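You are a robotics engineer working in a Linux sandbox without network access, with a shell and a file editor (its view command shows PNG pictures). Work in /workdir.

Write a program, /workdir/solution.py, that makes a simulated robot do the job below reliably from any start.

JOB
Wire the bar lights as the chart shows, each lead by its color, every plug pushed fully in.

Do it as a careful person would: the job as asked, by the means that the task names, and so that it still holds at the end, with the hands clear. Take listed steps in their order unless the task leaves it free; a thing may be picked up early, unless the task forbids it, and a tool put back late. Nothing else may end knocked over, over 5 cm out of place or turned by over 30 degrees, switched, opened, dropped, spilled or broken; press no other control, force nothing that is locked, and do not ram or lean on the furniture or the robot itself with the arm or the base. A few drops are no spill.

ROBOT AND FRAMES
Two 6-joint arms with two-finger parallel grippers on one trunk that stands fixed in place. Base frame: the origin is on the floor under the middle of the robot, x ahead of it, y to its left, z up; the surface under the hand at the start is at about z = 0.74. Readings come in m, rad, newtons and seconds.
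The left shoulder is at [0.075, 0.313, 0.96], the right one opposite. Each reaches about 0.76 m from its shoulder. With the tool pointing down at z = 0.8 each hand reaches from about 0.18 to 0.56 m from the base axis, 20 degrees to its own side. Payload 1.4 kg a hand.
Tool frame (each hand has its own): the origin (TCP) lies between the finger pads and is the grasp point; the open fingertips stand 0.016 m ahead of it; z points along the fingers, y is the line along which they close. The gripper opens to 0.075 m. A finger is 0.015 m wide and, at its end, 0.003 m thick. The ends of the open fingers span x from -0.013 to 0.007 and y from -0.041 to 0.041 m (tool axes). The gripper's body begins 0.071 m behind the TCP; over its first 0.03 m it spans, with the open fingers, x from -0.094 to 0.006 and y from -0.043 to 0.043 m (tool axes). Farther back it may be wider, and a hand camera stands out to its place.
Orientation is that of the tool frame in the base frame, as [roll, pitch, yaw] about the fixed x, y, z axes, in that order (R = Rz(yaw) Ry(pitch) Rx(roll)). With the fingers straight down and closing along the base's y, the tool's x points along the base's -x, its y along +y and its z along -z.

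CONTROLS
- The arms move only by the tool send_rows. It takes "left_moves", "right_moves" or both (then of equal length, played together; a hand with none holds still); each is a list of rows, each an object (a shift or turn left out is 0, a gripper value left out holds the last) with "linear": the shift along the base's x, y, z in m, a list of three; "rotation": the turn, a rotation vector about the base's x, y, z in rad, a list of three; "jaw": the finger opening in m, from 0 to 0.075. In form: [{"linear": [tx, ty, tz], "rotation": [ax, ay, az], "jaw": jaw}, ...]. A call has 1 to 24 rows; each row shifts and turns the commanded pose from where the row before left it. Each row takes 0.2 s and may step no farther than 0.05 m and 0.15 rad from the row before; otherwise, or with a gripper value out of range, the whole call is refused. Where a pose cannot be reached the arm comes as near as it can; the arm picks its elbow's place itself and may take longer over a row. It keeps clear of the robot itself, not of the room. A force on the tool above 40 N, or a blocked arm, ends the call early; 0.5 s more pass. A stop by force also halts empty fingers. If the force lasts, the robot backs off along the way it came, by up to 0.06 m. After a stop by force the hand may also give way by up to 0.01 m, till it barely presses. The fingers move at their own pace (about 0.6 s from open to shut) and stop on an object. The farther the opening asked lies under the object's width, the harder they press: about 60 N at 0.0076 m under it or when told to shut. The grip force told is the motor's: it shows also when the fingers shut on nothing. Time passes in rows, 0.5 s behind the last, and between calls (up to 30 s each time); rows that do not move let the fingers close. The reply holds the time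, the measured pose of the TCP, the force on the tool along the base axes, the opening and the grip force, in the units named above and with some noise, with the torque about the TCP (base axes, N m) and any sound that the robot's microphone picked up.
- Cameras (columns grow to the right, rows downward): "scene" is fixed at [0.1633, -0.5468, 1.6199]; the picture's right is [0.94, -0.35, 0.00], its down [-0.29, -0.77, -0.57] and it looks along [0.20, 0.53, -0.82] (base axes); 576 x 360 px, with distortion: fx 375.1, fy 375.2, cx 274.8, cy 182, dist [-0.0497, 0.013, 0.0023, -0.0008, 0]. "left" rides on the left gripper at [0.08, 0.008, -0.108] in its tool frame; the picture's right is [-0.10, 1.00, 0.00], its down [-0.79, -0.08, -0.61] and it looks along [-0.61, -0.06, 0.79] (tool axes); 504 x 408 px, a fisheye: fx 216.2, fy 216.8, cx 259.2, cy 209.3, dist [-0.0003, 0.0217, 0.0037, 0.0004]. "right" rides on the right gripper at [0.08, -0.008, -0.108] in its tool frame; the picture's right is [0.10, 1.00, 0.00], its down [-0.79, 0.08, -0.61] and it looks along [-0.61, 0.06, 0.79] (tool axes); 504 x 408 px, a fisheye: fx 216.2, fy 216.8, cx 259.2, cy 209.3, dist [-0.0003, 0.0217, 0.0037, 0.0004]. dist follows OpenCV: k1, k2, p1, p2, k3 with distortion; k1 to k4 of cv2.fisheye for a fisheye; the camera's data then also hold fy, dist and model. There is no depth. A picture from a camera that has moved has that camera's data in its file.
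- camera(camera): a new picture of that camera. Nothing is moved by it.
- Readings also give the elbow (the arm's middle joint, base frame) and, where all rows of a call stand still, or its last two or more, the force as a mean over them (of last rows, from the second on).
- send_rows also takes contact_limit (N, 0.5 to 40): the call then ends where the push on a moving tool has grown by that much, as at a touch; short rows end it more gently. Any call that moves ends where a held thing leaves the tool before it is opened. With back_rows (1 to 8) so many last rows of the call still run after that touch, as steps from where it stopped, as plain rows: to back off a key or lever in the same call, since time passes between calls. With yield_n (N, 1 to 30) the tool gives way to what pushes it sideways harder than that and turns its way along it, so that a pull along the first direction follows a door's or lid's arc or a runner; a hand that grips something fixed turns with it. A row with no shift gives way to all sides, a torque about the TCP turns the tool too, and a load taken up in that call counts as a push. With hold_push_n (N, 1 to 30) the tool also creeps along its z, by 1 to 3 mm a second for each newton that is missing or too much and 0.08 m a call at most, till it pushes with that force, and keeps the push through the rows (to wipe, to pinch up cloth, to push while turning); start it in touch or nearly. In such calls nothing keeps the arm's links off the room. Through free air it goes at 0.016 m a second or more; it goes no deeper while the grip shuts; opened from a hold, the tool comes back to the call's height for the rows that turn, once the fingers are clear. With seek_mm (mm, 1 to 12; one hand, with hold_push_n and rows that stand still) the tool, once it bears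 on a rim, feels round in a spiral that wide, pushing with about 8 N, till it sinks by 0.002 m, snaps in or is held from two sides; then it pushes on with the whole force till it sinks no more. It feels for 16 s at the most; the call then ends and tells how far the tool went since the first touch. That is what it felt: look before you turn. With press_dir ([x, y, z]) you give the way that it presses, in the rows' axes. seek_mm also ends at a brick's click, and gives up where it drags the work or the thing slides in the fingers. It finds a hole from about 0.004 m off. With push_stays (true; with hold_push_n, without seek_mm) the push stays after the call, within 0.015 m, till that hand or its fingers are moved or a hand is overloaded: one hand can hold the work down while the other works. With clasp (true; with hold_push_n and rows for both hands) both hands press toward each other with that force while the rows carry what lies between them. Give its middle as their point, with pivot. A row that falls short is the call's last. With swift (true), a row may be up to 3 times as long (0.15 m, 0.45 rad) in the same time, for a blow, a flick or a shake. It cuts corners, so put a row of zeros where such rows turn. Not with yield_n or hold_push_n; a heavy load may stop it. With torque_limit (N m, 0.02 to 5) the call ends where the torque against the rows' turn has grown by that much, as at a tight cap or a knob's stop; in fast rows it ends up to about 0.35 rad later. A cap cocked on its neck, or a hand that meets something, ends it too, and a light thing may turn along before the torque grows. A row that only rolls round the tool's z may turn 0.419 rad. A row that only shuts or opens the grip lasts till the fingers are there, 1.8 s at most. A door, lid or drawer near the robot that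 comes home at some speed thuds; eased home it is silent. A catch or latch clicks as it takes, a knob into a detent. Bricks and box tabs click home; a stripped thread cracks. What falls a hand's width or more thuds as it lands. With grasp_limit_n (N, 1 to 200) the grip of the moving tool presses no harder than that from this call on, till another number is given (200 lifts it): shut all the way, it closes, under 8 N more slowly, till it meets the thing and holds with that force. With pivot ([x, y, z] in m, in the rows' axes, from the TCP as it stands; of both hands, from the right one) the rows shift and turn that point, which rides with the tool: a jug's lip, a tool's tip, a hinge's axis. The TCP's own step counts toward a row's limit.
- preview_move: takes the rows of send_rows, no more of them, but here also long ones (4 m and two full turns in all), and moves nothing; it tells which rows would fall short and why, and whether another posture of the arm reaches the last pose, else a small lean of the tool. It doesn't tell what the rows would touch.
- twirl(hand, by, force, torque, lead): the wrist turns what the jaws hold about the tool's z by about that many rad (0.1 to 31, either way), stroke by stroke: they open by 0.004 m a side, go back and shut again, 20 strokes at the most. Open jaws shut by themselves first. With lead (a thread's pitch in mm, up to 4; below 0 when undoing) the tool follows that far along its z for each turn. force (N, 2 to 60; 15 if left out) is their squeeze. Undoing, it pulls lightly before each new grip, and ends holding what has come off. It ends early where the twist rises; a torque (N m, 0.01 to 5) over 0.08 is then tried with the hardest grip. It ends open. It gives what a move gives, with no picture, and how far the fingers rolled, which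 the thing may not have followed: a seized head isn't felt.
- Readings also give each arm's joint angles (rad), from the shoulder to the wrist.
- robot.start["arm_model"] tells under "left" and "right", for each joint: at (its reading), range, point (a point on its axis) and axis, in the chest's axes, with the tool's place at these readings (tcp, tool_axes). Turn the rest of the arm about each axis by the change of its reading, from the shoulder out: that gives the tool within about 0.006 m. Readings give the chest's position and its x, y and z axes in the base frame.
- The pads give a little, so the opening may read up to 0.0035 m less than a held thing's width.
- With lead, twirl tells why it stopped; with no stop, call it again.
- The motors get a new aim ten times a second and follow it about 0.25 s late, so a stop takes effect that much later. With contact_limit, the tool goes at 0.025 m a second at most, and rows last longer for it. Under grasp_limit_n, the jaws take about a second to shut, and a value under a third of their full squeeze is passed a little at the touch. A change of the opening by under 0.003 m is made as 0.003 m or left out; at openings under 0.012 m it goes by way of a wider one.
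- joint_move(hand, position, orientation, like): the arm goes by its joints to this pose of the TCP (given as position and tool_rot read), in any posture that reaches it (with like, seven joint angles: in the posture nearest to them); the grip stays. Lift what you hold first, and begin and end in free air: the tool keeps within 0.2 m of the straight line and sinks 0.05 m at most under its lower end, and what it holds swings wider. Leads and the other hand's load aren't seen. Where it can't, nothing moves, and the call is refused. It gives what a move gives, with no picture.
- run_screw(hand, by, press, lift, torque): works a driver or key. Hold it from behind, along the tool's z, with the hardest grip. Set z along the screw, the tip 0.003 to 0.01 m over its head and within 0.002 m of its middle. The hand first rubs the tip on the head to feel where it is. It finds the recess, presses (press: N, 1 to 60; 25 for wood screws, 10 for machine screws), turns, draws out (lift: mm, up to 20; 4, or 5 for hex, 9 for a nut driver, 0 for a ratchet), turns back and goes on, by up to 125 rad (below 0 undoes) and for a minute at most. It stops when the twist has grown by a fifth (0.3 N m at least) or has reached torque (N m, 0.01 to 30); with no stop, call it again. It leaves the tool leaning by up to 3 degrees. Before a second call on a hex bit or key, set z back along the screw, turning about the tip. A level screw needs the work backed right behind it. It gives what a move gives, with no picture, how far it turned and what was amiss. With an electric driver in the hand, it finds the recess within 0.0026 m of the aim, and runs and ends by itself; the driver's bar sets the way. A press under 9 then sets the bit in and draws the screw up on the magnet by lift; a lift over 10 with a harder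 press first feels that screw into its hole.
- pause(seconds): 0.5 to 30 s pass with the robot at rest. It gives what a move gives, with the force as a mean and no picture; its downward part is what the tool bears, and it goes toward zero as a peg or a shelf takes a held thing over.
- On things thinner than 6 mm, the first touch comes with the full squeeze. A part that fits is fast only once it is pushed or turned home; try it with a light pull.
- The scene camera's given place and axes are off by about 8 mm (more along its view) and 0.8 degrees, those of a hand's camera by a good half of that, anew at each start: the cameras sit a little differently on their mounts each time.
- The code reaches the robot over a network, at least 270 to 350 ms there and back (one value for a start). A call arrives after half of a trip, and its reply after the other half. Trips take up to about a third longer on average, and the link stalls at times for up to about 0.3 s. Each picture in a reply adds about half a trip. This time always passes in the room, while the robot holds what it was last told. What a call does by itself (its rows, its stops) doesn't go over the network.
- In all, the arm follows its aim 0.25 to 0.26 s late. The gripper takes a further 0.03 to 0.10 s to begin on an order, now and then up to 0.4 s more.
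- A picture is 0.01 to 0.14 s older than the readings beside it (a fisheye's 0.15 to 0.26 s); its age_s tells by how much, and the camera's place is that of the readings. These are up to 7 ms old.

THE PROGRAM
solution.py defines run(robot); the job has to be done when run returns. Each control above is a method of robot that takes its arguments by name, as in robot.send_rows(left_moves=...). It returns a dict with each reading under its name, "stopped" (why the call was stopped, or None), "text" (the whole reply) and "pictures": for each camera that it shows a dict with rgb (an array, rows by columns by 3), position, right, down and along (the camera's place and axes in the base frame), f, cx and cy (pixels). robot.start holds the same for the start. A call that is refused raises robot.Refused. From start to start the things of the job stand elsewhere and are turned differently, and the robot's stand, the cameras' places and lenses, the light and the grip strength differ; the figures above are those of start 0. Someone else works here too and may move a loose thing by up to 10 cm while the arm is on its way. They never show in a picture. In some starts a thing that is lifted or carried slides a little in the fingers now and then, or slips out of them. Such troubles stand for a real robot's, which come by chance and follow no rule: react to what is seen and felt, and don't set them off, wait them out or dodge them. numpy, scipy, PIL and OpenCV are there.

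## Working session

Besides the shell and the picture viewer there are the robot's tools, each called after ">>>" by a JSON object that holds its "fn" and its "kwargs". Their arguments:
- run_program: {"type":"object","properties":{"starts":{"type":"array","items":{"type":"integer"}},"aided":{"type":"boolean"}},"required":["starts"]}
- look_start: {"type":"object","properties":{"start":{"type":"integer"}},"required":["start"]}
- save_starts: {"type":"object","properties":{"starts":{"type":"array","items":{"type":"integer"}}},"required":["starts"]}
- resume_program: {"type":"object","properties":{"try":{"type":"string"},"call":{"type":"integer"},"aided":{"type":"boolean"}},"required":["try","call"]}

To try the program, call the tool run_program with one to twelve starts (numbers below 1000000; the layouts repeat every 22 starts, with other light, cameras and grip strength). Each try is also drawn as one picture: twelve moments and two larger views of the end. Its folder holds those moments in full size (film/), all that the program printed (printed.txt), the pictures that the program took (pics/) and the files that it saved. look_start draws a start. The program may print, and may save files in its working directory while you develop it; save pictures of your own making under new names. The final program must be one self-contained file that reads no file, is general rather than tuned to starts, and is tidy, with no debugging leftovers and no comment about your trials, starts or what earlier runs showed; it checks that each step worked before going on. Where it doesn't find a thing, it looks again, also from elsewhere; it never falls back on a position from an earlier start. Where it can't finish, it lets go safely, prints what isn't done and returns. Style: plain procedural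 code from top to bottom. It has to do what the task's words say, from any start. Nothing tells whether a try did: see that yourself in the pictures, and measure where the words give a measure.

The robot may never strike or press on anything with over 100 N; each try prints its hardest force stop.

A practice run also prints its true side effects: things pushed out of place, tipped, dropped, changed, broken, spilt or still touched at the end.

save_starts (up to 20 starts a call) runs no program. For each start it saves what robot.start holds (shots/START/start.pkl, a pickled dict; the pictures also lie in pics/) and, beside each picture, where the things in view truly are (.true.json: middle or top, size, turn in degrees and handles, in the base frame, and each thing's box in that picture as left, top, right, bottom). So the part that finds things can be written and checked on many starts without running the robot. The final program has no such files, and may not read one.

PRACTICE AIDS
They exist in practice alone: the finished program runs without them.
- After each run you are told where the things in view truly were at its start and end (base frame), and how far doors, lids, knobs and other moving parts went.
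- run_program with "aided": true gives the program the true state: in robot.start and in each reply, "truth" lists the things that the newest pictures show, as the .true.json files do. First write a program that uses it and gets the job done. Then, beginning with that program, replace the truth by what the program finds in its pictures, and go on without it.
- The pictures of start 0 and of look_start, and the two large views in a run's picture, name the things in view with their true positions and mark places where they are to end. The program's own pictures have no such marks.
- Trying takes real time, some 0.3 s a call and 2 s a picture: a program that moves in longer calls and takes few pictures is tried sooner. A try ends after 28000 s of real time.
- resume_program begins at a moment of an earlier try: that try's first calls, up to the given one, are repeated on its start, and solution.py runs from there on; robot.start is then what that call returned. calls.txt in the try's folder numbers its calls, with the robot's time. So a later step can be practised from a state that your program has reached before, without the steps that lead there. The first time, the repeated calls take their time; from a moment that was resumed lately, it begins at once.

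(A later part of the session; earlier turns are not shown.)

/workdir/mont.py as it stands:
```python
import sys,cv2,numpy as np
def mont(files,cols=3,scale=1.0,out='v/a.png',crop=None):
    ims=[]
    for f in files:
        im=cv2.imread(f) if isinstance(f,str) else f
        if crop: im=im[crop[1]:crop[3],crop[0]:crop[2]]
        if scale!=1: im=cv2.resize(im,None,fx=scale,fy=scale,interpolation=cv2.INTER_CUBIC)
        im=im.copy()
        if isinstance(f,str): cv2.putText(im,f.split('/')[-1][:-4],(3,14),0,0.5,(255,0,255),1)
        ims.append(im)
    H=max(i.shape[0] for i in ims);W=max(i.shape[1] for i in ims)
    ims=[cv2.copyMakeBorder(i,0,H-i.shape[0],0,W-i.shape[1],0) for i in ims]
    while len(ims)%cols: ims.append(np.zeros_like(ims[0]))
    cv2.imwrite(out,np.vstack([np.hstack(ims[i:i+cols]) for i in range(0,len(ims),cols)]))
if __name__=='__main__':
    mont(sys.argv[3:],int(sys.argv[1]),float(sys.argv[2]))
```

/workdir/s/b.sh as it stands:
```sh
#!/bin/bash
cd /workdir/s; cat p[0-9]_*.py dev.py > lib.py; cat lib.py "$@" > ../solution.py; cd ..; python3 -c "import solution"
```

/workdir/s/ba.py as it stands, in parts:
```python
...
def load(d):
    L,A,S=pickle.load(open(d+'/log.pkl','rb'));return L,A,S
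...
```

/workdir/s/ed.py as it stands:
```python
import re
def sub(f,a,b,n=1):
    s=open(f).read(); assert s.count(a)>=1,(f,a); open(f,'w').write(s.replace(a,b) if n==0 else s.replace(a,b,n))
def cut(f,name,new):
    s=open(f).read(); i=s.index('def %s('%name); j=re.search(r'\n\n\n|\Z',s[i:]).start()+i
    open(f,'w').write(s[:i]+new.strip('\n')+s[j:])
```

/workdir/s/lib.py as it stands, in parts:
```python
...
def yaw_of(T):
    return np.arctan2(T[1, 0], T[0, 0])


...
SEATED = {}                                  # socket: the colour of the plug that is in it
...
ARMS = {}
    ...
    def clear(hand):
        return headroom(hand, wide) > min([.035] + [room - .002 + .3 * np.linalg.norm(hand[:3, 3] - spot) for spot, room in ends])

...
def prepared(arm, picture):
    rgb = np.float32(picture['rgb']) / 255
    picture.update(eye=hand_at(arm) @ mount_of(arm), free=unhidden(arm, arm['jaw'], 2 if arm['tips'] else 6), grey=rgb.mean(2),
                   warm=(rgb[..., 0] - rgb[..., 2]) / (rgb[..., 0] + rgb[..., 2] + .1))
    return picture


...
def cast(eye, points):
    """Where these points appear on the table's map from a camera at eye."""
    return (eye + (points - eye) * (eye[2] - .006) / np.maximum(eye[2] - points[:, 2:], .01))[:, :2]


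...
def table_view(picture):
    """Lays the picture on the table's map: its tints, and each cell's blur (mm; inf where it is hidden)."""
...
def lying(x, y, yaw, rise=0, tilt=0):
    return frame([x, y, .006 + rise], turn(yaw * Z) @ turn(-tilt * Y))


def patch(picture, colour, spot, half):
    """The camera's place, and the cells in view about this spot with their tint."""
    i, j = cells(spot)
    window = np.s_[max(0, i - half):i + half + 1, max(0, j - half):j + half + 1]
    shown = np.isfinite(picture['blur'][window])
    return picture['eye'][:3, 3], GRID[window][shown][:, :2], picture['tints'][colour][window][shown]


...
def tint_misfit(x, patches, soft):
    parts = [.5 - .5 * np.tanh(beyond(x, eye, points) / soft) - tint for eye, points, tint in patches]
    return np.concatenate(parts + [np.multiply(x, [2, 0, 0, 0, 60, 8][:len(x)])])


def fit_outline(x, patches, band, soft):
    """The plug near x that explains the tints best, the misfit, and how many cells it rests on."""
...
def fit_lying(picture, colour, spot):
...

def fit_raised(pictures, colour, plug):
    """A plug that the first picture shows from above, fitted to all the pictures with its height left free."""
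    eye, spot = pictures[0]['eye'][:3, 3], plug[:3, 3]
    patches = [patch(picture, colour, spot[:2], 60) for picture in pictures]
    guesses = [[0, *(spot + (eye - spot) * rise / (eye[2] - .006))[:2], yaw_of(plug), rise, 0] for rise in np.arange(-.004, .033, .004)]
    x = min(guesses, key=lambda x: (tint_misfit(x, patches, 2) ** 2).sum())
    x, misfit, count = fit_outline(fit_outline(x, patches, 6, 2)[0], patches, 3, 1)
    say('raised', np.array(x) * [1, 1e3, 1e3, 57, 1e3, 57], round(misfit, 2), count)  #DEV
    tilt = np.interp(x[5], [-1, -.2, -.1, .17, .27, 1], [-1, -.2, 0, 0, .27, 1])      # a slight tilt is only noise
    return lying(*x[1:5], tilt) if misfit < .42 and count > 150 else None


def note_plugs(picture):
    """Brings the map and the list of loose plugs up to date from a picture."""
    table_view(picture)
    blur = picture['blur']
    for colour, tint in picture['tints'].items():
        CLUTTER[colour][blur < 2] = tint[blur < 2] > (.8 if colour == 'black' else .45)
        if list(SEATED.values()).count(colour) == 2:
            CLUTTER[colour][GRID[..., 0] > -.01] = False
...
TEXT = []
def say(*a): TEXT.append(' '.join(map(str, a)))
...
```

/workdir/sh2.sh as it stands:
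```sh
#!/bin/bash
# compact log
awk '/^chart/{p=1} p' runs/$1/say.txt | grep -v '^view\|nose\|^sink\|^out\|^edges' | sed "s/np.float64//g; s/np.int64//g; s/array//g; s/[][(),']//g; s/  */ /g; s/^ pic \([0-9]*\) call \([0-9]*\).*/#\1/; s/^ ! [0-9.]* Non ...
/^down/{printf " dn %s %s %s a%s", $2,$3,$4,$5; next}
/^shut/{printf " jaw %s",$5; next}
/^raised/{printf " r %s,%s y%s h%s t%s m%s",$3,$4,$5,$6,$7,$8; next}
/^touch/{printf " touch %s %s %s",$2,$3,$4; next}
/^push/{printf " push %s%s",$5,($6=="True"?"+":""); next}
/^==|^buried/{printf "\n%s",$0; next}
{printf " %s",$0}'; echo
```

```bash
cd /workdir; ./sh2.sh 032_start11 | cut -c1-220 | head -120
```

```text
 chart 0.93 black black yellow yellow green red blue red green blue #27 #28 #29 #30 #31 #32
buried black 4 yellow 0 green 0 red 0 blue 0 black yellow
== black -64.8 286.6 83.0 0.03 left 0 30 0 -104.3 -95.8 -98.0 0.27 left 0 30 0 #33 #34 r -65.5,287.2 y82.6 h0.2 t-0.5 m0.22 dn 1.2 0.7 1.9 a0.0 jaw 0.0109 #35 held -0.7 -0.9 -0.6 #36 touch 5.1 0.2 0.3 !snap push 7.3+ #37
== black -116.3 -64.2 -83.0 0.24 left 0 30 0 #39 #40 r -116.6,-63.3 y-82.4 h0. t3.8 m0.22 dn 0.8 -0.1 1.7 a0.0 jaw 0.0109 #41 held -0.8 -1.2 1.4 #42 touch 5.2 -0.2 0. !snap push 6.7+ #43
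buried yellow 29 green 0 red 0 blue 0 yellow
== yellow -38. 196.4 84.0 0.06 left 0 0 0 -53. -188.4 -93.0 0.26 left 0 38 5 #44 #45 r -38.1,196.6 y86.2 h0.5 t-0.3 m0.19 dn 0.4 2.7 0.7 a0.0 jaw 0.0109 rest -70.6 126.5 65.0 #46
== yellow -91.1 131.5 72.0 0.01 left 0 30 0 -41.1 -232.2 -59.0 0.31 right 0 38 0 #47 #48 r -90.8,132.9 y72. h-1.7 t-2.4 m0.27 dn 0.4 -0.1 3.4 a0.0 jaw 0.0109 #49 held -0.7 -1. -0.2 #50 touch 5.5 -0.1 0.3 !snap push 6.1+ 
== yellow -81.8 -153.4 -54.0 0.23 left 0 30 0 #53 #54 r -81.8,-151.6 y-53.9 h0.9 t3.9 m0.17 dn 1.4 0.4 0.2 a0.003 jaw 0.0109 #55 held -0.7 -0.9 -0.6 #56 touch 4.9 -0.3 -0.2 !snap push 6.3+ #57
buried green 0 red 0 blue 0 
== green 135.6 216.3 86.0 7.07 left 1 0 -20 131.7 -167.4 -91.0 4.55 right 1 24 20 #58 dn -1.5 2.6 -3.9 a0.0 jaw 0.0109 over 120.1 25.1 523.9 -95. -350. 0. -0.3 0.9 -0.1  ! 495.0 None right hand out of reach approached as
== green -109. 2.3 93.0 0.04 right 0 30 0 -39.7 -348.3 -102.0 0.16 right 0 24 0 #60 #61 r -110.4,-5.1 y91.9 h4.1 t2.4 m0.23 dn 0.1 1.1 -2.2 a0.0 jaw 0.0151 #62
== green -113.5 -3.6 93.0 0.04 right 0 30 0 -39.7 -348.3 -102.0 0.16 right 0 24 0 #63 #64 r -113.3,-4.8 y91.8 h3.8 t-0.8 m0.24 dn 1.5 -1.6 -1.6 a0.0 jaw 0.0154 #65
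== green -112.1 -2.8 91.0 0.04 right 0 30 0 -39.7 -348.3 -102.0 0.16 right 0 24 0 #66 #67 r -112.9,-4.3 y89.4 h3.6 t-4.7 m0.21 dn -0.4 0.7 -1.9 a0.0 jaw 0.0153 #68
== green -115.4 -1.2 90.0 0.04 right 0 30 0 -39.7 -348.3 -102.0 0.16 right 0 24 0 #69 #70 r -115.6,-5.1 y89.1 h4.3 t-3. m0.23 dn 1.2 -1.1 -2.4 a0.0 jaw 0.0154 #71
== green -113.4 -2. 89.0 0.04 right 0 30 0 -39.7 -348.3 -102.0 0.16 right 0 24 0 #72 #73 r -114.5,-5.3 y87.8 h4.5 t-0.2 m0.23 dn 1.4 -1. -1.3 a0.0 jaw 0.0154 #74
== green -114.3 -3.2 84.0 0.04 right 0 30 0 -39.7 -348.3 -102.0 0.16 right 0 24 0 #75 #76 r -114.,-4.8 y83.5 h4. t-1.9 m0.23 dn 0.4 -0.6 -2.1 a0.0 jaw 0.0154 #77
== green -111.1 -2.3 84.0 0.04 right 0 30 0 -39.7 -348.3 -102.0 0.16 right 0 24 0 #78 #79 r -112.4,-3.8 y83. h4.1 t-2.1 m0.24 dn -1.2 0.8 -2.4 a0.0 jaw 0.0154 #80
== green -112.9 -0.1 82.0 0.04 right 0 30 0 -39.7 -348.3 -102.0 0.16 right 0 24 0 #81 #82 r -112.7,-3.2 y82.7 h3.7 t-1. m0.2 dn 0.5 0.3 -1.7 a0.0 jaw 0.0153 #83
== green -114.6 -2.1 83.0 0.04 right 0 30 0 -39.7 -348.3 -102.0 0.16 right 0 24 0 #84 #85 r -115.8,-3.6 y81.6 h4.2 t-4. m0.24 dn 0.8 -0.3 -1.8 a0.0 jaw 0.0154 #86
== green -115.3 -1.2 81.0 0.04 right 0 30 0 -39.7 -348.3 -102.0 0.16 right 0 24 0 #87 #88 r -115.3,-4. y80.7 h4.1 t-1.9 m0.24 dn 1.1 0.3 -2.1 a0.0 jaw 0.0154 #89
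== green -116.1 -1.6 81.0 0.04 right 0 30 0 -39.7 -348.3 -102.0 0.16 right 0 24 0 #90 #91 r -116.6,-3.5 y80. h3.4 t-2.3 m0.21 dn 1.6 -0.5 -1.2 a0.0 jaw 0.0154 #92
== green -114.5 -0.4 78.0 0.04 right 0 30 0 -39.7 -348.3 -102.0 0.16 right 0 24 0 #93 #94 r -115.1,-3. y77.9 h3.4 t0.2 m0.25 dn 1.6 -0.8 -1.4 a0.0 jaw 0.0154 #95
== green -111.8 -0.2 78.0 0.04 right 0 30 0 -39.7 -348.3 -102.0 0.16 right 0 24 0 #96 #97 r -113.8,-3.4 y77.4 h4.4 t-4.2 m0.23 dn 1.1 -0.1 -1.5 a0.0 jaw 0.0154 FAILED green
buried red 0 blue 0 
== red 102.8 73.4 87.0 6.8 left 1 24 -15 100.9 -309.8 -91.0 0.85 right 0 24 10 #98
== red 102.8 73.4 87.0 6.8 left 1 24 -15 102.2 -310.4 -91.0 2.14 right 0 24 15 #99 #100 r 102.6,-310.5 y-90.3 h-1.7 t0.5 m0.18 dn 2.4 1.9 0.3 a0.0 jaw 0.0108 over 93.7 -108.1 526.9 -95. -350. 0. 0.6 0.7 0.3  ! 888.3 None
== red -96.5 -298. -68.0 0.19 right 0 30 0 #105 #106 r -96.7,-297.1 y-68.2 h1.9 t-0.6 m0.2 dn -0.1 0.1 -0.5 a0.0 jaw 0.0109 #107 held 0.3 0.2 1.3 #108 touch 5. -0.6 -0.1 !snap push 6.2+ #109
buried blue 0 
== blue 137.1 293.5 78.0 2.48 left 0 38 -15 73.7 -85.4 -101.0 20 None None #110
== blue 138.8 293.7 79.0 5.07 left 0 30 -20 73.7 -85.4 -101.0 20 None None #111 dn 1.1 -6.2 -1.3 a0.0 jaw 0.0106 over 89.4 94.3 518.3 -95. -350. 0. 0.8 0.4 0.3 rest -61.7 -40.6 -18.0 #112
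== blue -55.7 -30.9 2.0 0.0 left 0 30 0 -112.4 -338.1 -70.0 0.07 right 0 30 0 #113 #114 r -56.4,-35. y7.8 h-0.2 t-1.3 m0.18 dn -1.6 -0.5 1.9 a0.003 jaw 0.0109 #115 held 0.8 0.7 6.7 #116 touch 2.3 1.8 -6.2 push 0.2 #117 h
== blue -117.5 -322.1 -70.0 0.06 right 0 30 0 #121 #122 r -115.6,-322.2 y-69.6 h2. t0.2 m0.16 dn 0.5 -2.1 -0.1 a0.0 jaw 0.0109 #123 held -0.1 -0.3 1.2 #124 touch 5.2 0.1 -0.2 !snap push 6.6+ #125 #126 #127 #128 #129
buried black 24 green 67 black green
== black -157.6 32.6 85.0 0.22 left 1 0 0 -39.3 -88.1 24.0 0.27 left 0 12 -15 #130 #131 r -156.7,29.2 y83. h1.3 t-3.6 m0.25 dn 1.2 -0.3 4.3 a0.003 jaw 0.0109 rest -62.4 33.5 32.0 #132 #133 #134 #135 #136 #137
== black -62.6 31.8 34.0 0.22 left 0 30 0 -41.9 -89.7 21.0 0.27 left 0 38 -20 #138 #139 r -64.,32.1 y32.3 h-1.3 t0.3 m0.22 dn -1.4 2.1 2. a0.0 jaw 0.0109 #140 held -0.3 -0.6 1.6 #141 touch 2.2 0.2 1.1 !snap push 7.8+ #14
== black -41.9 -89.7 21.0 0.27 left 0 38 -20 #147 #148 #149 #150 #151
== black -69. -46.5 -110.0 0.22 left 0 30 10 #152 #153 r -68.4,-49.2 y-107.2 h-9.3 t-20.4 m0.42 #154 #155 #156 #157
== black -11.5 -131.7 140.0 0.31 right 1 24 -25 #158 #159 #160 #161 #162
== black -73.1 -51.8 -131.0 0.23 left 0 24 0 #163 #164 #165 #166 #167
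== black -14.5 -16.8 163.0 0.19 None None rake right 0.5 -0. -0.9 raked -30. -1.9 -10.4 3.6 1.4 -0.9 #168 #169 #170 #171
== black -8.8 231.9 160.0 0.05 left 1 24 -35 #172 dn -0.5 0.7 -0.9 a0.0 jaw 0.0 #173 #174 #175 #176
== black -69.3 -45.2 -122.0 0.22 left 0 24 10 #177 #178 #179 #180 #181
== black -19. -20.3 -159.0 0.2 None None rake left 0.4 -0.3 -0.9 raked -33.4 -1.3 -10.5 4.8 -1.8 -2.1 #182 #183 #184 #185
== black -73.3 -45.8 -108.0 0.22 left 0 30 0 #186 #187 #188 #189 #190
== black -8.4 -18.3 -0.0 0.2 None None rake right 0.5 -0.1 -0.8 raked -27.1 -2.2 -10.1 3.1 2.4 -0.9 #191 #192 #193 #194
== black -8.5 121. -136.0 0.06 None None rake left 0.3 -0. -1.  raked -37.4 -1.8 -13. 4.3 -0.2 -1.  #195 #196 #197 #198
== black -5.9 157.1 -151.0 0.02 None None rake left 0.4 0.1 -0.9 raked -37. -1.2 -11.3 2.8 0.2 -0.8 FAILED black
buried green 57 green
== green -97.8 35.5 61.0 0.0 left 0 30 0 -40.8 -330.8 -84.0 0.14 right 0 30 0 #199 #200 r -98.6,39.1 y61.3 h0.8 t1.4 m0.22 dn 0.7 -1.1 0.6 a0.0 jaw 0.0109 #201 held 0.1 -0.2 4.8 #202 touch 5.5 -0.7 -1.2 !snap push 6.6+ #
== green -58.3 -256.2 -57.0 0.07 right 0 30 0 #208 #209 r -61.3,-252. y-57.8 h5.7 t11. m0.31 dn -1.1 -0. 2.7 a0.003 jaw 0.0 #210 #211 #212 #213
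== green -60.9 -251.4 -56.0 0.07 right 0 30 0 #214 #215 r -60.5,-252.4 y-58.3 h4.3 t18.9 m0.38 dn -2.1 -0.6 2.7 a0.003 jaw 0.0045 #216 #217 #218 #219
== green -60.8 -251.4 -56.0 0.06 right 0 30 0 #220 #221 r -61.,-252.7 y-57.3 h5.5 t8.8 m0.33 dn -0.5 0.6 0.3 a0.003 jaw 0.0106 #222 held 0.7 0.6 3.4 #223 touch -7.6 -0.5 -6.7  ! 2203.8 stopped in row 13 right hand: the a
== green -29.5 -235.1 -46.0 0.05 right 0 30 0 #228 dn 0. -0.6 0.3 a0.0 jaw 0.0109 #229 held -0.2 -0.4 1.3 #230 touch 5.9 -0.3 -0.6 !snap push 6.4+ #231 #232 #233 #234 #235
buried black 116 black
== black -73. -31.6 -116.0 0.21 left 0 24 0 #236 #237 r -73.3,-32.2 y-112.9 h2.2 t-11.8 m0.34 dn 0.4 -1.1 4. a0.003 jaw 0.0109 !pop pop #238 held 2.8 2.6 12.3 #239 touch 8.7 -2. -2.4 push -0.1 #240 held -1.5 -2.2 15.1 re
== black -134.8 -57.6 -114.0 0.24 left 0 30 0 #242 #243 r -135.2,-55.7 y-110.9 h4.4 t-24.7 m0.26 dn 3.6 -2.6 -6. a0.0 jaw 0.0112 !pop #244 held 2.6 4.1 -0.9 #245 touch 10.7 1.2 0.7 push 0.0 #246 held -6. 7.2 0.4 rest -13
== black -132.1 -48.2 -129.0 0.23 left 0 30 0 #248 #249 r -131.3,-48. y-135.1 h6.1 t-23.9 m0.33 dn 2.1 1.2 5.1 a0.003 jaw 0.0109 #250 held -1.5 -2.1 1.5 #251 touch 6.5 -0.3 -0.6 !snap push 6.9+ #252 #253 #254 #255
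```

```bash
cd /workdir; for d in runs/031_* runs/032_*; do echo $d $(grep -c '^shut' $d/say.txt); grep '^==' $d/say.txt | sed "s/np.float64//g; s/array//g; s/[][(),']//g; s/  */ /g" | awk '!s[$2]++{printf "   %s (%d,%d) (%d,%d);", $2,$3,$4,($7=="None"?$9:$11),($7=="None"?$10:$12)} END{print ""}'; done; grep -h '^  !' runs/03[12]*/say.txt | sed 's/^  ! [0-9.]* //' | sed 's/[0-9.]\+/N/g' | cut -c1-170 | sort | uniq -c | sort -rn | head -20
```

```text
runs/031_start0 12
   black (-121,305) (-120,-82);   yellow (-64,216) (-43,-168);   blue (151,200) (154,-183);   green (103,301) (129,-79);   red (114,228) (81,-150);
runs/031_start10 10
   black (-39,247) (-18,-135);   yellow (-116,211) (-98,-173);   blue (152,179) (125,-205);   green (81,182) (92,-195);   red (74,109) (78,-269);
runs/031_start12 17
   black (-156,184) (-92,-195);   yellow (-41,233) (-11,-148);   blue (106,186) (140,-196);   green (68,172) (71,-211);   red (83,102) (71,-277);
runs/031_start2 11
   yellow (-30,145) (-106,-231);   black (-159,255) (-120,-128);   green (147,267) (123,-114);   red (68,121) (89,-263);   blue (163,191) (165,-193);
runs/032_start1 11
   black (1,340) (-112,-27);   yellow (-127,187) (-82,-192);   green (84,204) (83,-181);   red (99,83) (99,-299);   blue (153,210) (151,-173);
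runs/032_start11 35
   black (-64,286) (-104,-95);   yellow (-38,196) (-53,-188);   green (135,216) (131,-167);   red (102,73) (100,-309);   blue (137,293) (73,-85);
runs/032_start13 15
   yellow (-185,175) (-43,-182);   black (-127,265) (-106,-118);   green (80,163) (71,-222);   red (104,66) (84,-317);   blue (162,181) (144,-202);
runs/032_start14 16
   yellow (-126,225) (-56,-151);   black (-73,223) (-175,-123);   green (176,265) (123,-112);   red (131,126) (141,-255);   blue (94,187) (124,-194);
runs/032_start15 16
   black (-126,155) (-139,-222);   yellow (-22,276) (-161,-81);   green (186,266) (141,-112);   red (104,99) (98,-284);   blue (117,204) (132,-178);
runs/032_start17 10
   yellow (-159,164) (-41,-204);   black (-95,229) (-110,-156);   green (86,240) (74,-142);   red (121,128) (79,-253);   blue (154,204) (160,-182);
runs/032_start18 29
   yellow (-50,72) (-18,-308);   black (-70,326) (-14,-54);   red (77,173) (83,-208);   green (85,239) (98,-143);   blue (125,100) (118,-273);
runs/032_start19 12
   yellow (-52,237) (-75,-146);   black (-146,221) (-118,-163);   green (106,280) (75,-102);   red (74,173) (78,-195);   blue (123,144) (151,-239);
runs/032_start2 12
   yellow (-28,144) (-107,-232);   black (-159,255) (-119,-130);   green (148,268) (125,-115);   red (71,120) (90,-263);   blue (166,191) (166,-193);
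runs/032_start21 11
   yellow (-48,148) (-120,-228);   black (-98,311) (-109,-73);   green (108,207) (112,-174);   red (80,88) (80,-289);   blue (173,296) (73,-72);
runs/032_start3 10
   yellow (-86,230) (-35,-151);   black (-55,323) (-128,-55);   blue (145,257) (85,-104);   green (86,206) (126,-175);   red (77,144) (75,-238);
runs/032_start5 11
   black (-76,308) (-153,-66);   yellow (-20,121) (-149,-241);   green (167,290) (127,-92);   red (94,100) (185,-273);   blue (70,161) (129,-218);
    160 None ['heard: snap']
     18 None ['right hand out of reach, approached as far as the arm can: row N (row N: joint N at its end (N is at the shoulder); short by N m and N rad)']
      2 stopped in row N (right hand): the force on the tool passed its limit at N N (the readings are from after the stop); the commanded pose is now the measured one []
      2 stopped in row N (right hand): the arm was blocked; the commanded pose is now the measured one []
      2 None ['heard: pop, pop']
      1 stopped in row N (left hand): the force on the tool passed its limit at N N (the readings are from after the stop); the commanded pose is now the measured one []
      1 None ['heard: pop']
```

```bash
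cd /workdir; for d in runs/031_* runs/032_*; do echo $d $(grep '^buried' $d/say.txt | head -1 | sed "s/np.int64//g; s/[][(),']//g"); done; ls runs/032_start19 runs/032_start19/film; cat s/t20.py
```

```text
runs/031_start0 buried black 379 yellow 19 green 19 red 6 blue 2 black yellow
runs/031_start10 buried black 365 yellow 53 green 39 red 40 blue 0 black yellow
runs/031_start12 buried black 367 yellow 14 green 32 red 7 blue 0 black yellow
runs/031_start2 buried black 161 yellow 0 green 0 red 0 blue 4 black yellow
runs/032_start1 buried black 0 yellow 28 green 0 red 21 blue 0 black yellow
runs/032_start11 buried black 4 yellow 0 green 0 red 0 blue 0 black yellow
runs/032_start13 buried black 11 yellow 0 green 0 red 0 blue 0 black yellow
runs/032_start14 buried black 117 yellow 0 green 0 red 0 blue 0 black yellow
runs/032_start15 buried black 1 yellow 0 green 0 red 0 blue 0 black yellow
runs/032_start17 buried black 11 yellow 0 green 1 red 0 blue 0 black yellow
runs/032_start18 buried black 172 yellow 15 green 43 red 56 blue 0 black yellow
runs/032_start19 buried black 38 yellow 0 green 0 red 9 blue 0 black yellow
runs/032_start2 buried black 169 yellow 0 green 3 red 1 blue 0 black yellow
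runs/032_start21 buried black 21 yellow 0 green 0 red 0 blue 1 black yellow
runs/032_start3 buried black 451 yellow 0 green 66 red 43 blue 15 black yellow
runs/032_start5 buried black 6 yellow 0 green 3 red 1 blue 0 black yellow
runs/032_start19:
calls.txt
film
film.png
log.pkl
pics
printed.txt
say.txt
solution.py

runs/032_start19/film:
00_0s.png
01_45s.png
02_75s.png
03_122s.png
04_181s.png
05_255s.png
06_317s.png
07_438s.png
08_600s.png
09_781s.png
10_870s.png
11_982s.png
import pickle,sys,cv2,numpy as np
sys.path.insert(0,'..')
from mont import mont
d=sys.argv[1]; sc=float(sys.argv[2]); cols=int(sys.argv[3]); crop=eval(sys.argv[4]); ns=list(map(int,sys.argv[5:]))
L,A,S=pickle.load(open('../runs/%s/log.pkl'%d,'rb'))
P=[e for e in L if e[0]=='pic']
ims=[]
for n in ns:
    im=np.ascontiguousarray(np.uint8(P[n][2]['rgb'])[...,::-1])
    if crop: im=im[crop[1]:crop[3],crop[0]:crop[2]]
    im=cv2.resize(im,None,fx=sc,fy=sc,interpolation=cv2.INTER_CUBIC)
    cv2.putText(im,str(n),(3,14),0,.5,(255,0,255),1); ims.append(im)
mont(ims,cols,out='../v/a.png')
```

```bash
cd /workdir; for d in runs/031_* runs/032_*; do ./sh2.sh $(basename $d) | grep 'touch.*touch' | sed "s/^.* jaw [0-9.]*//; s/#[0-9]* //g; s/over.*rad//; s/^/$(basename $d): /" | cut -c1-600; done
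```

```text
031_start2:  held -1.1 -1.3 0.5 touch 3.5 -0.1 4.1 push 0.3 held -2.7 -0.6 0.8 touch 4.4 1. 0.2 !snap push 6.8+ #46
032_start11:  held 0.8 0.7 6.7 touch 2.3 1.8 -6.2 push 0.2 held 0.3 0.9 6.7 touch 5.4 -0.6 -0.5 !snap push 5.1+ #120
032_start11:  held 0.7 0.6 3.4 touch -7.6 -0.5 -6.7  ! 2203.8 stopped in row 13 right hand: the arm was blocked; the commanded pose is now the measured one  push -12.7 held 1. 1.4 -0.8 touch -6.8 -0.9 -4.5  ! 2224.8 stopped in row 12 right hand: the arm was blocked; the commanded pose is now the measured one  push -16.1 held 9.2 -1.3 -4.9 rest -48. -207. -71.0 #227
032_start13:  held 1.5 1.4 12.7 touch 2.4 2.2 3.2 push 0.2 held 0.8 1.7 12.8 touch 4.8 0.5 -2.4 push 1.0 held -2. 3. 12.6 touch 1. 0.8 -1.5 push 1.6 push 1.5 held -0.2 -0.2 0.  touch 4.8 0.1 1. !snap push 6.8+ #52
032_start14:  held 1. 0.6 14.2 touch 5.5 1.2 -5.3 push 2.0 push 2.5 held 1. 0.6 13.4 touch 6.3 0.3 -3. push 1.0 held -3.3 2.6 13.8 touch 2.5 0.1 -2.3 push 1.4 push 1.4 held -3.3 2.9 13.4 touch 1.1 0.7 0.1 push 1.4 push 1.4 held -3.3 3. 13.  touch 1.9 -0.3 -2.3 push 1.0 held -3.4 3.2 12.3 touch 0.1 3.8 -2. push -0.2 held -1.7 2.5 12.1 touch 2.5 -0.3 -1.4 push 2.2 push 2.8 rest -58.5 -139.7 -86.0 #54
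032_start14:  held 1.1 0.9 7.4 touch 3.4 1.1 -2.8 push 0.4 held -0.5 1.5 7.3 touch 4.6 0.1 0.7 !snap push 6.1+ #61
032_start14:  held 0.2 0.2 0.2 touch 2.7 -0.1 3.2 push 0.2 held -0.7 0.8 -0.5 touch 5.2 -0.2 0.3 !snap push 6.3+ #97
032_start15:  held -1.1 -1.9 14.  touch 1. 0.9 -1.7 push 2.0 push 2.3 held -1. -1.8 13.5 touch 1. 1. -1.4 push 1.5 push 1.9 held -1. -1.8 13.9 touch 1.9 0.9 -1.8 push 1.0 held -1.2 -1.6 13.5 touch 2.2 0.9 -1.3 push 1.4 push 1.6 held -1.2 -1.6 13.5 touch 1.7 1. -2.2 push 1.0 held -1.2 -1.4 13.1 touch -0.2 5.2 -4.4 push 0.9 held 0.4 -1.9 12.1 touch 4.1 0.3 -2.2 push 1.4  ! 701.1 stopped in row 13 left hand: the force on the tool passed its limit at 40 N the readings are from after the stop; the commanded pose is now the measured one  push -12.7 rest -70.8 299.9 83.0 #76
032_start15:  held 1.2 1. 11.1 touch 3.9 3.9 -3.8 push 0.7 held -0.8 1.9 11.3 touch 4. 0.6 0.9 !snap push 6.8+ #83
032_start17:  held -0.4 -0.5 -0.7 touch 2.8 0.6 3.5 push 0.1 held -1.4 -0.1 -0.1 touch 4.9 -0.1 -0. !snap push 6.4+ #68
032_start18:  held 1.3 1.4 5.2 touch 0.6 2.9 -1.5 push 1.5 push 2.0 held 1.4 1.6 3.2 touch 1.8 2. -2.4 push 0.3 held 1.3 1. 4.2 touch 1.8 2.3 -3.5 push 1.2 held 1.3 1.4 5.2 touch -0.2 3.4 1.2 push 0.2 held 3. 0.8 4.6 touch 3.6 1.6 -3.5 push 1.3 push 1.8 held 3. 1. 4.5 touch 1.9 5.3 0. push 0.1 held 2.8 1. 5.  touch 1.4 0.6 0.4 push 0.1 rest -50.7 -75. 25.0 #153
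032_start3:  held 0.4 0.5 0.8 touch 2.6 0.4 3.6 push 0.2 held -0.4 0.8 1.  touch 4.6 -0.6 -0.5 !snap push 6.7+ #71
032_start5:  held 1.3 1.2 12.  touch 3.7 0.9 -2.1 push 1.7 push 2.1 held -0.3 -0.4 0.4 touch 1.8 0.4 1.4 !snap push 7.2+ #50
```

```bash
cd /workdir/s; cat > e1.py <<'EOF'
from ed import *
cut('p4_plugs.py','fit_raised','''
def fit_raised(pictures, colour, plug):
    """A plug that the first picture shows from above, fitted to all the pictures with its height and tilt left free."""
    eye, spot = pictures[0]['eye'][:3, 3], plug[:3, 3]
    patches, fits = [patch(picture, colour, spot[:2], 60) for picture in pictures], []

    def cost(x, soft):
        return (tint_misfit(x, patches, soft) ** 2).sum()

    for tilt in (0, -.35):
        guesses = [[0, *(spot + (eye - spot) * rise / (eye[2] - .006))[:2], yaw_of(plug), rise, tilt]
                   for rise in np.arange(-.004, .033, .004)]
        x = min(guesses, key=lambda x: cost(x, 2))
        fits.append(fit_outline(fit_outline(x, patches, 6, 2)[0], patches, 3, 1))
    x, misfit, count = min(fits, key=lambda fit: cost(fit[0], 1))
    say('raised', np.array(x) * [1, 1e3, 1e3, 57, 1e3, 57], round(misfit, 2), count, [(round(f[0][5] * 57), round(cost(f[0], 1))) for f in fits])  #DEV
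    tilt = np.interp(x[5], [-1, -.2, -.1, .17, .27, 1], [-1, -.2, 0, 0, .27, 1])      # a slight tilt is only noise
    return lying(*x[1:5], tilt) if misfit < .45 and count > 150 else None
''')
EOF
python3 e1.py; ./b.sh; cat > t34.py <<'EOF'
import sys,pickle,re,numpy as np
import lib; from lib import *
# re-run fit_raised on all takes of the given runs
for d in sys.argv[1:]:
    L,A,S=pickle.load(open('../runs/%s/log.pkl'%d,'rb')); ARMS.update(A)
    P=[e for e in L if e[0]=='pic']
    T=open('../runs/%s/say.txt'%d).read().split('\n'); n=0; col=None
    for k,t in enumerate(T):
        if t.startswith('  pic'): n=int(t.split()[1])
        if t.startswith('=='): col=t.split()[1]
        if t.startswith('raised'):
            v=[float(a) for a in re.findall(r'-?\d+\.\d*',t)]
            held=next((u for u in T[k+1:k+12] if u.startswith(('held','==','rest','over'))),'')[:28]
            pics=[]
            for m in (n-1,n):
                e=P[m]; arm=ARMS[e[1]]; arm.update(e[3],jaw=float(e[3]['jaw'])); SEATED.clear(); SEATED.update(e[5])
                p=prepared(arm,dict(e[2])); table_view(p); pics.append(p)
            eye=pics[0]['eye'][:3,3]; s=np.array([v[1]/1e3,v[2]/1e3,.006+v[4]/1e3]); s0=cast(eye,s[None])[0]
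            plug=fit_lying(pics[0],col,s0)[0]
            TEXT.clear(); fit_raised(pics,col,plug)
            new=[float(a) for a in re.findall(r'-?\d+\.\d*',TEXT[-1])]
            if abs(new[5]-v[5])>3 or (held.startswith('held') and abs(float(re.findall(r'-?\d+\.\d*',held)[2]))>6): print(d,n,col,'old',v[3:7],'new',TEXT[-1][7:],held)
EOF
python3 t34.py 032_start18 032_start13 032_start14 032_start15 032_start5 032_start11
```

```text
032_start18 55 red old [-90.5, 2.7, 0.8, 0.22] new [  -0.9   82.7 -209.9  -92.7    1.5  -18.2] 0.24 580 [(1, 176), (-18, 171)] over [ 82.8 -12.9 536. ] [ -
032_start18 59 red old [101.6, 1.5, -4.2, 0.24] new [ -0.6 -98.8 -25.4 100.9   3.  -12.4] 0.2 583 [(-4, 210), (-12, 209)] held [0. 0. 0.]
032_start13 42 yellow old [75.8, 2.2, -3.9, 0.24] new [ -0.2 -70.9 165.8  75.8   2.2  -4. ] 0.24 634 [(-4, 294), (-6, 297)] held [ 1.5  1.4 12.7]
032_start13 105 blue old [91.6, 4.0, -6.2, 0.24] new [ -0.  -84.5 -42.5  91.6   4.   -6.2] 0.24 625 [(-6, 374), (-12, 377)] held [ -9.2 -10.3  17.7]
032_start13 109 blue old [52.8, 2.7, 2.2, 0.26] new [  0.1 -75.3 -46.6  52.8   2.7   2.2] 0.26 656 [(2, 282), (-8, 288)] held [1.  0.7 9.8]
032_start14 39 yellow old [-63.6, 0.6, 4.0, 0.16] new [  -0.3  -59.3 -140.1  -63.6    0.6    4. ] 0.16 643 [(4, 247), (3, 248)] held [ 1.   0.6 14.2]
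032_start14 56 yellow old [-63.0, 2.3, -0.3, 0.17] new [  -0.4  -62.5 -137.7  -63.     2.3   -0.3] 0.17 655 [(0, 211), (-1, 211)] held [1.1 0.9 7.4]
032_start14 70 black old [-100.1, 0.8, 17.2, 0.3] new [  -0.4 -182.6  -53.7 -100.1    0.8   16.5] 0.3 610 [(17, 268), (16, 268)] held [-1.5 -2.4 15. ]
032_start14 86 green old [65.8, -2.5, 11.7, 0.19] new [ -0.3 -64.2 -10.9  65.6  -2.1   7. ] 0.17 610 [(12, 162), (7, 162)] held [-0.4 -0.6  0.4]
032_start15 35 black old [82.0, 2.0, -1.6, 0.21] new [  -0.1 -125.8  156.4   82.1    1.   -12.5] 0.22 648 [(-2, 216), (-12, 214)] rest [-121.4  124.7] 51.0
032_start15 78 yellow old [69.6, 0.6, -4.0, 0.19] new [ -0.1 -66.  304.8  69.6   0.6  -4. ] 0.19 642 [(-4, 237), (-9, 243)] held [ 1.2  1.  11.1]
032_start11 114 blue old [7.8, -0.2, -1.3, 0.18] new [  0.1 -56.4 -35.    7.8  -0.2  -1.3] 0.18 653 [(-1, 246), (-6, 249)] held [0.8 0.7 6.7]
032_start11 209 green old [-57.8, 5.7, 11.0, 0.31] new [  -1.1  -61.3 -252.1  -57.4    6.1    6.2] 0.3 583 [(11, 306), (6, 306)] == green [(array([ -60.9, -2
032_start11 215 green old [-58.3, 4.3, 18.9, 0.38] new [  -1.3  -60.4 -252.5  -58.2    4.4   13.6] 0.37 549 [(19, 357), (14, 355)] == green [(array([ -60.8, -2
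032_start11 237 black old [-112.9, 2.2, -11.8, 0.34] new [   0.8  -73.3  -32.2 -112.9    2.2  -11.8] 0.34 669 [(-12, 786), (-10, 787)] held [ 2.8  2.6 12.3]
```

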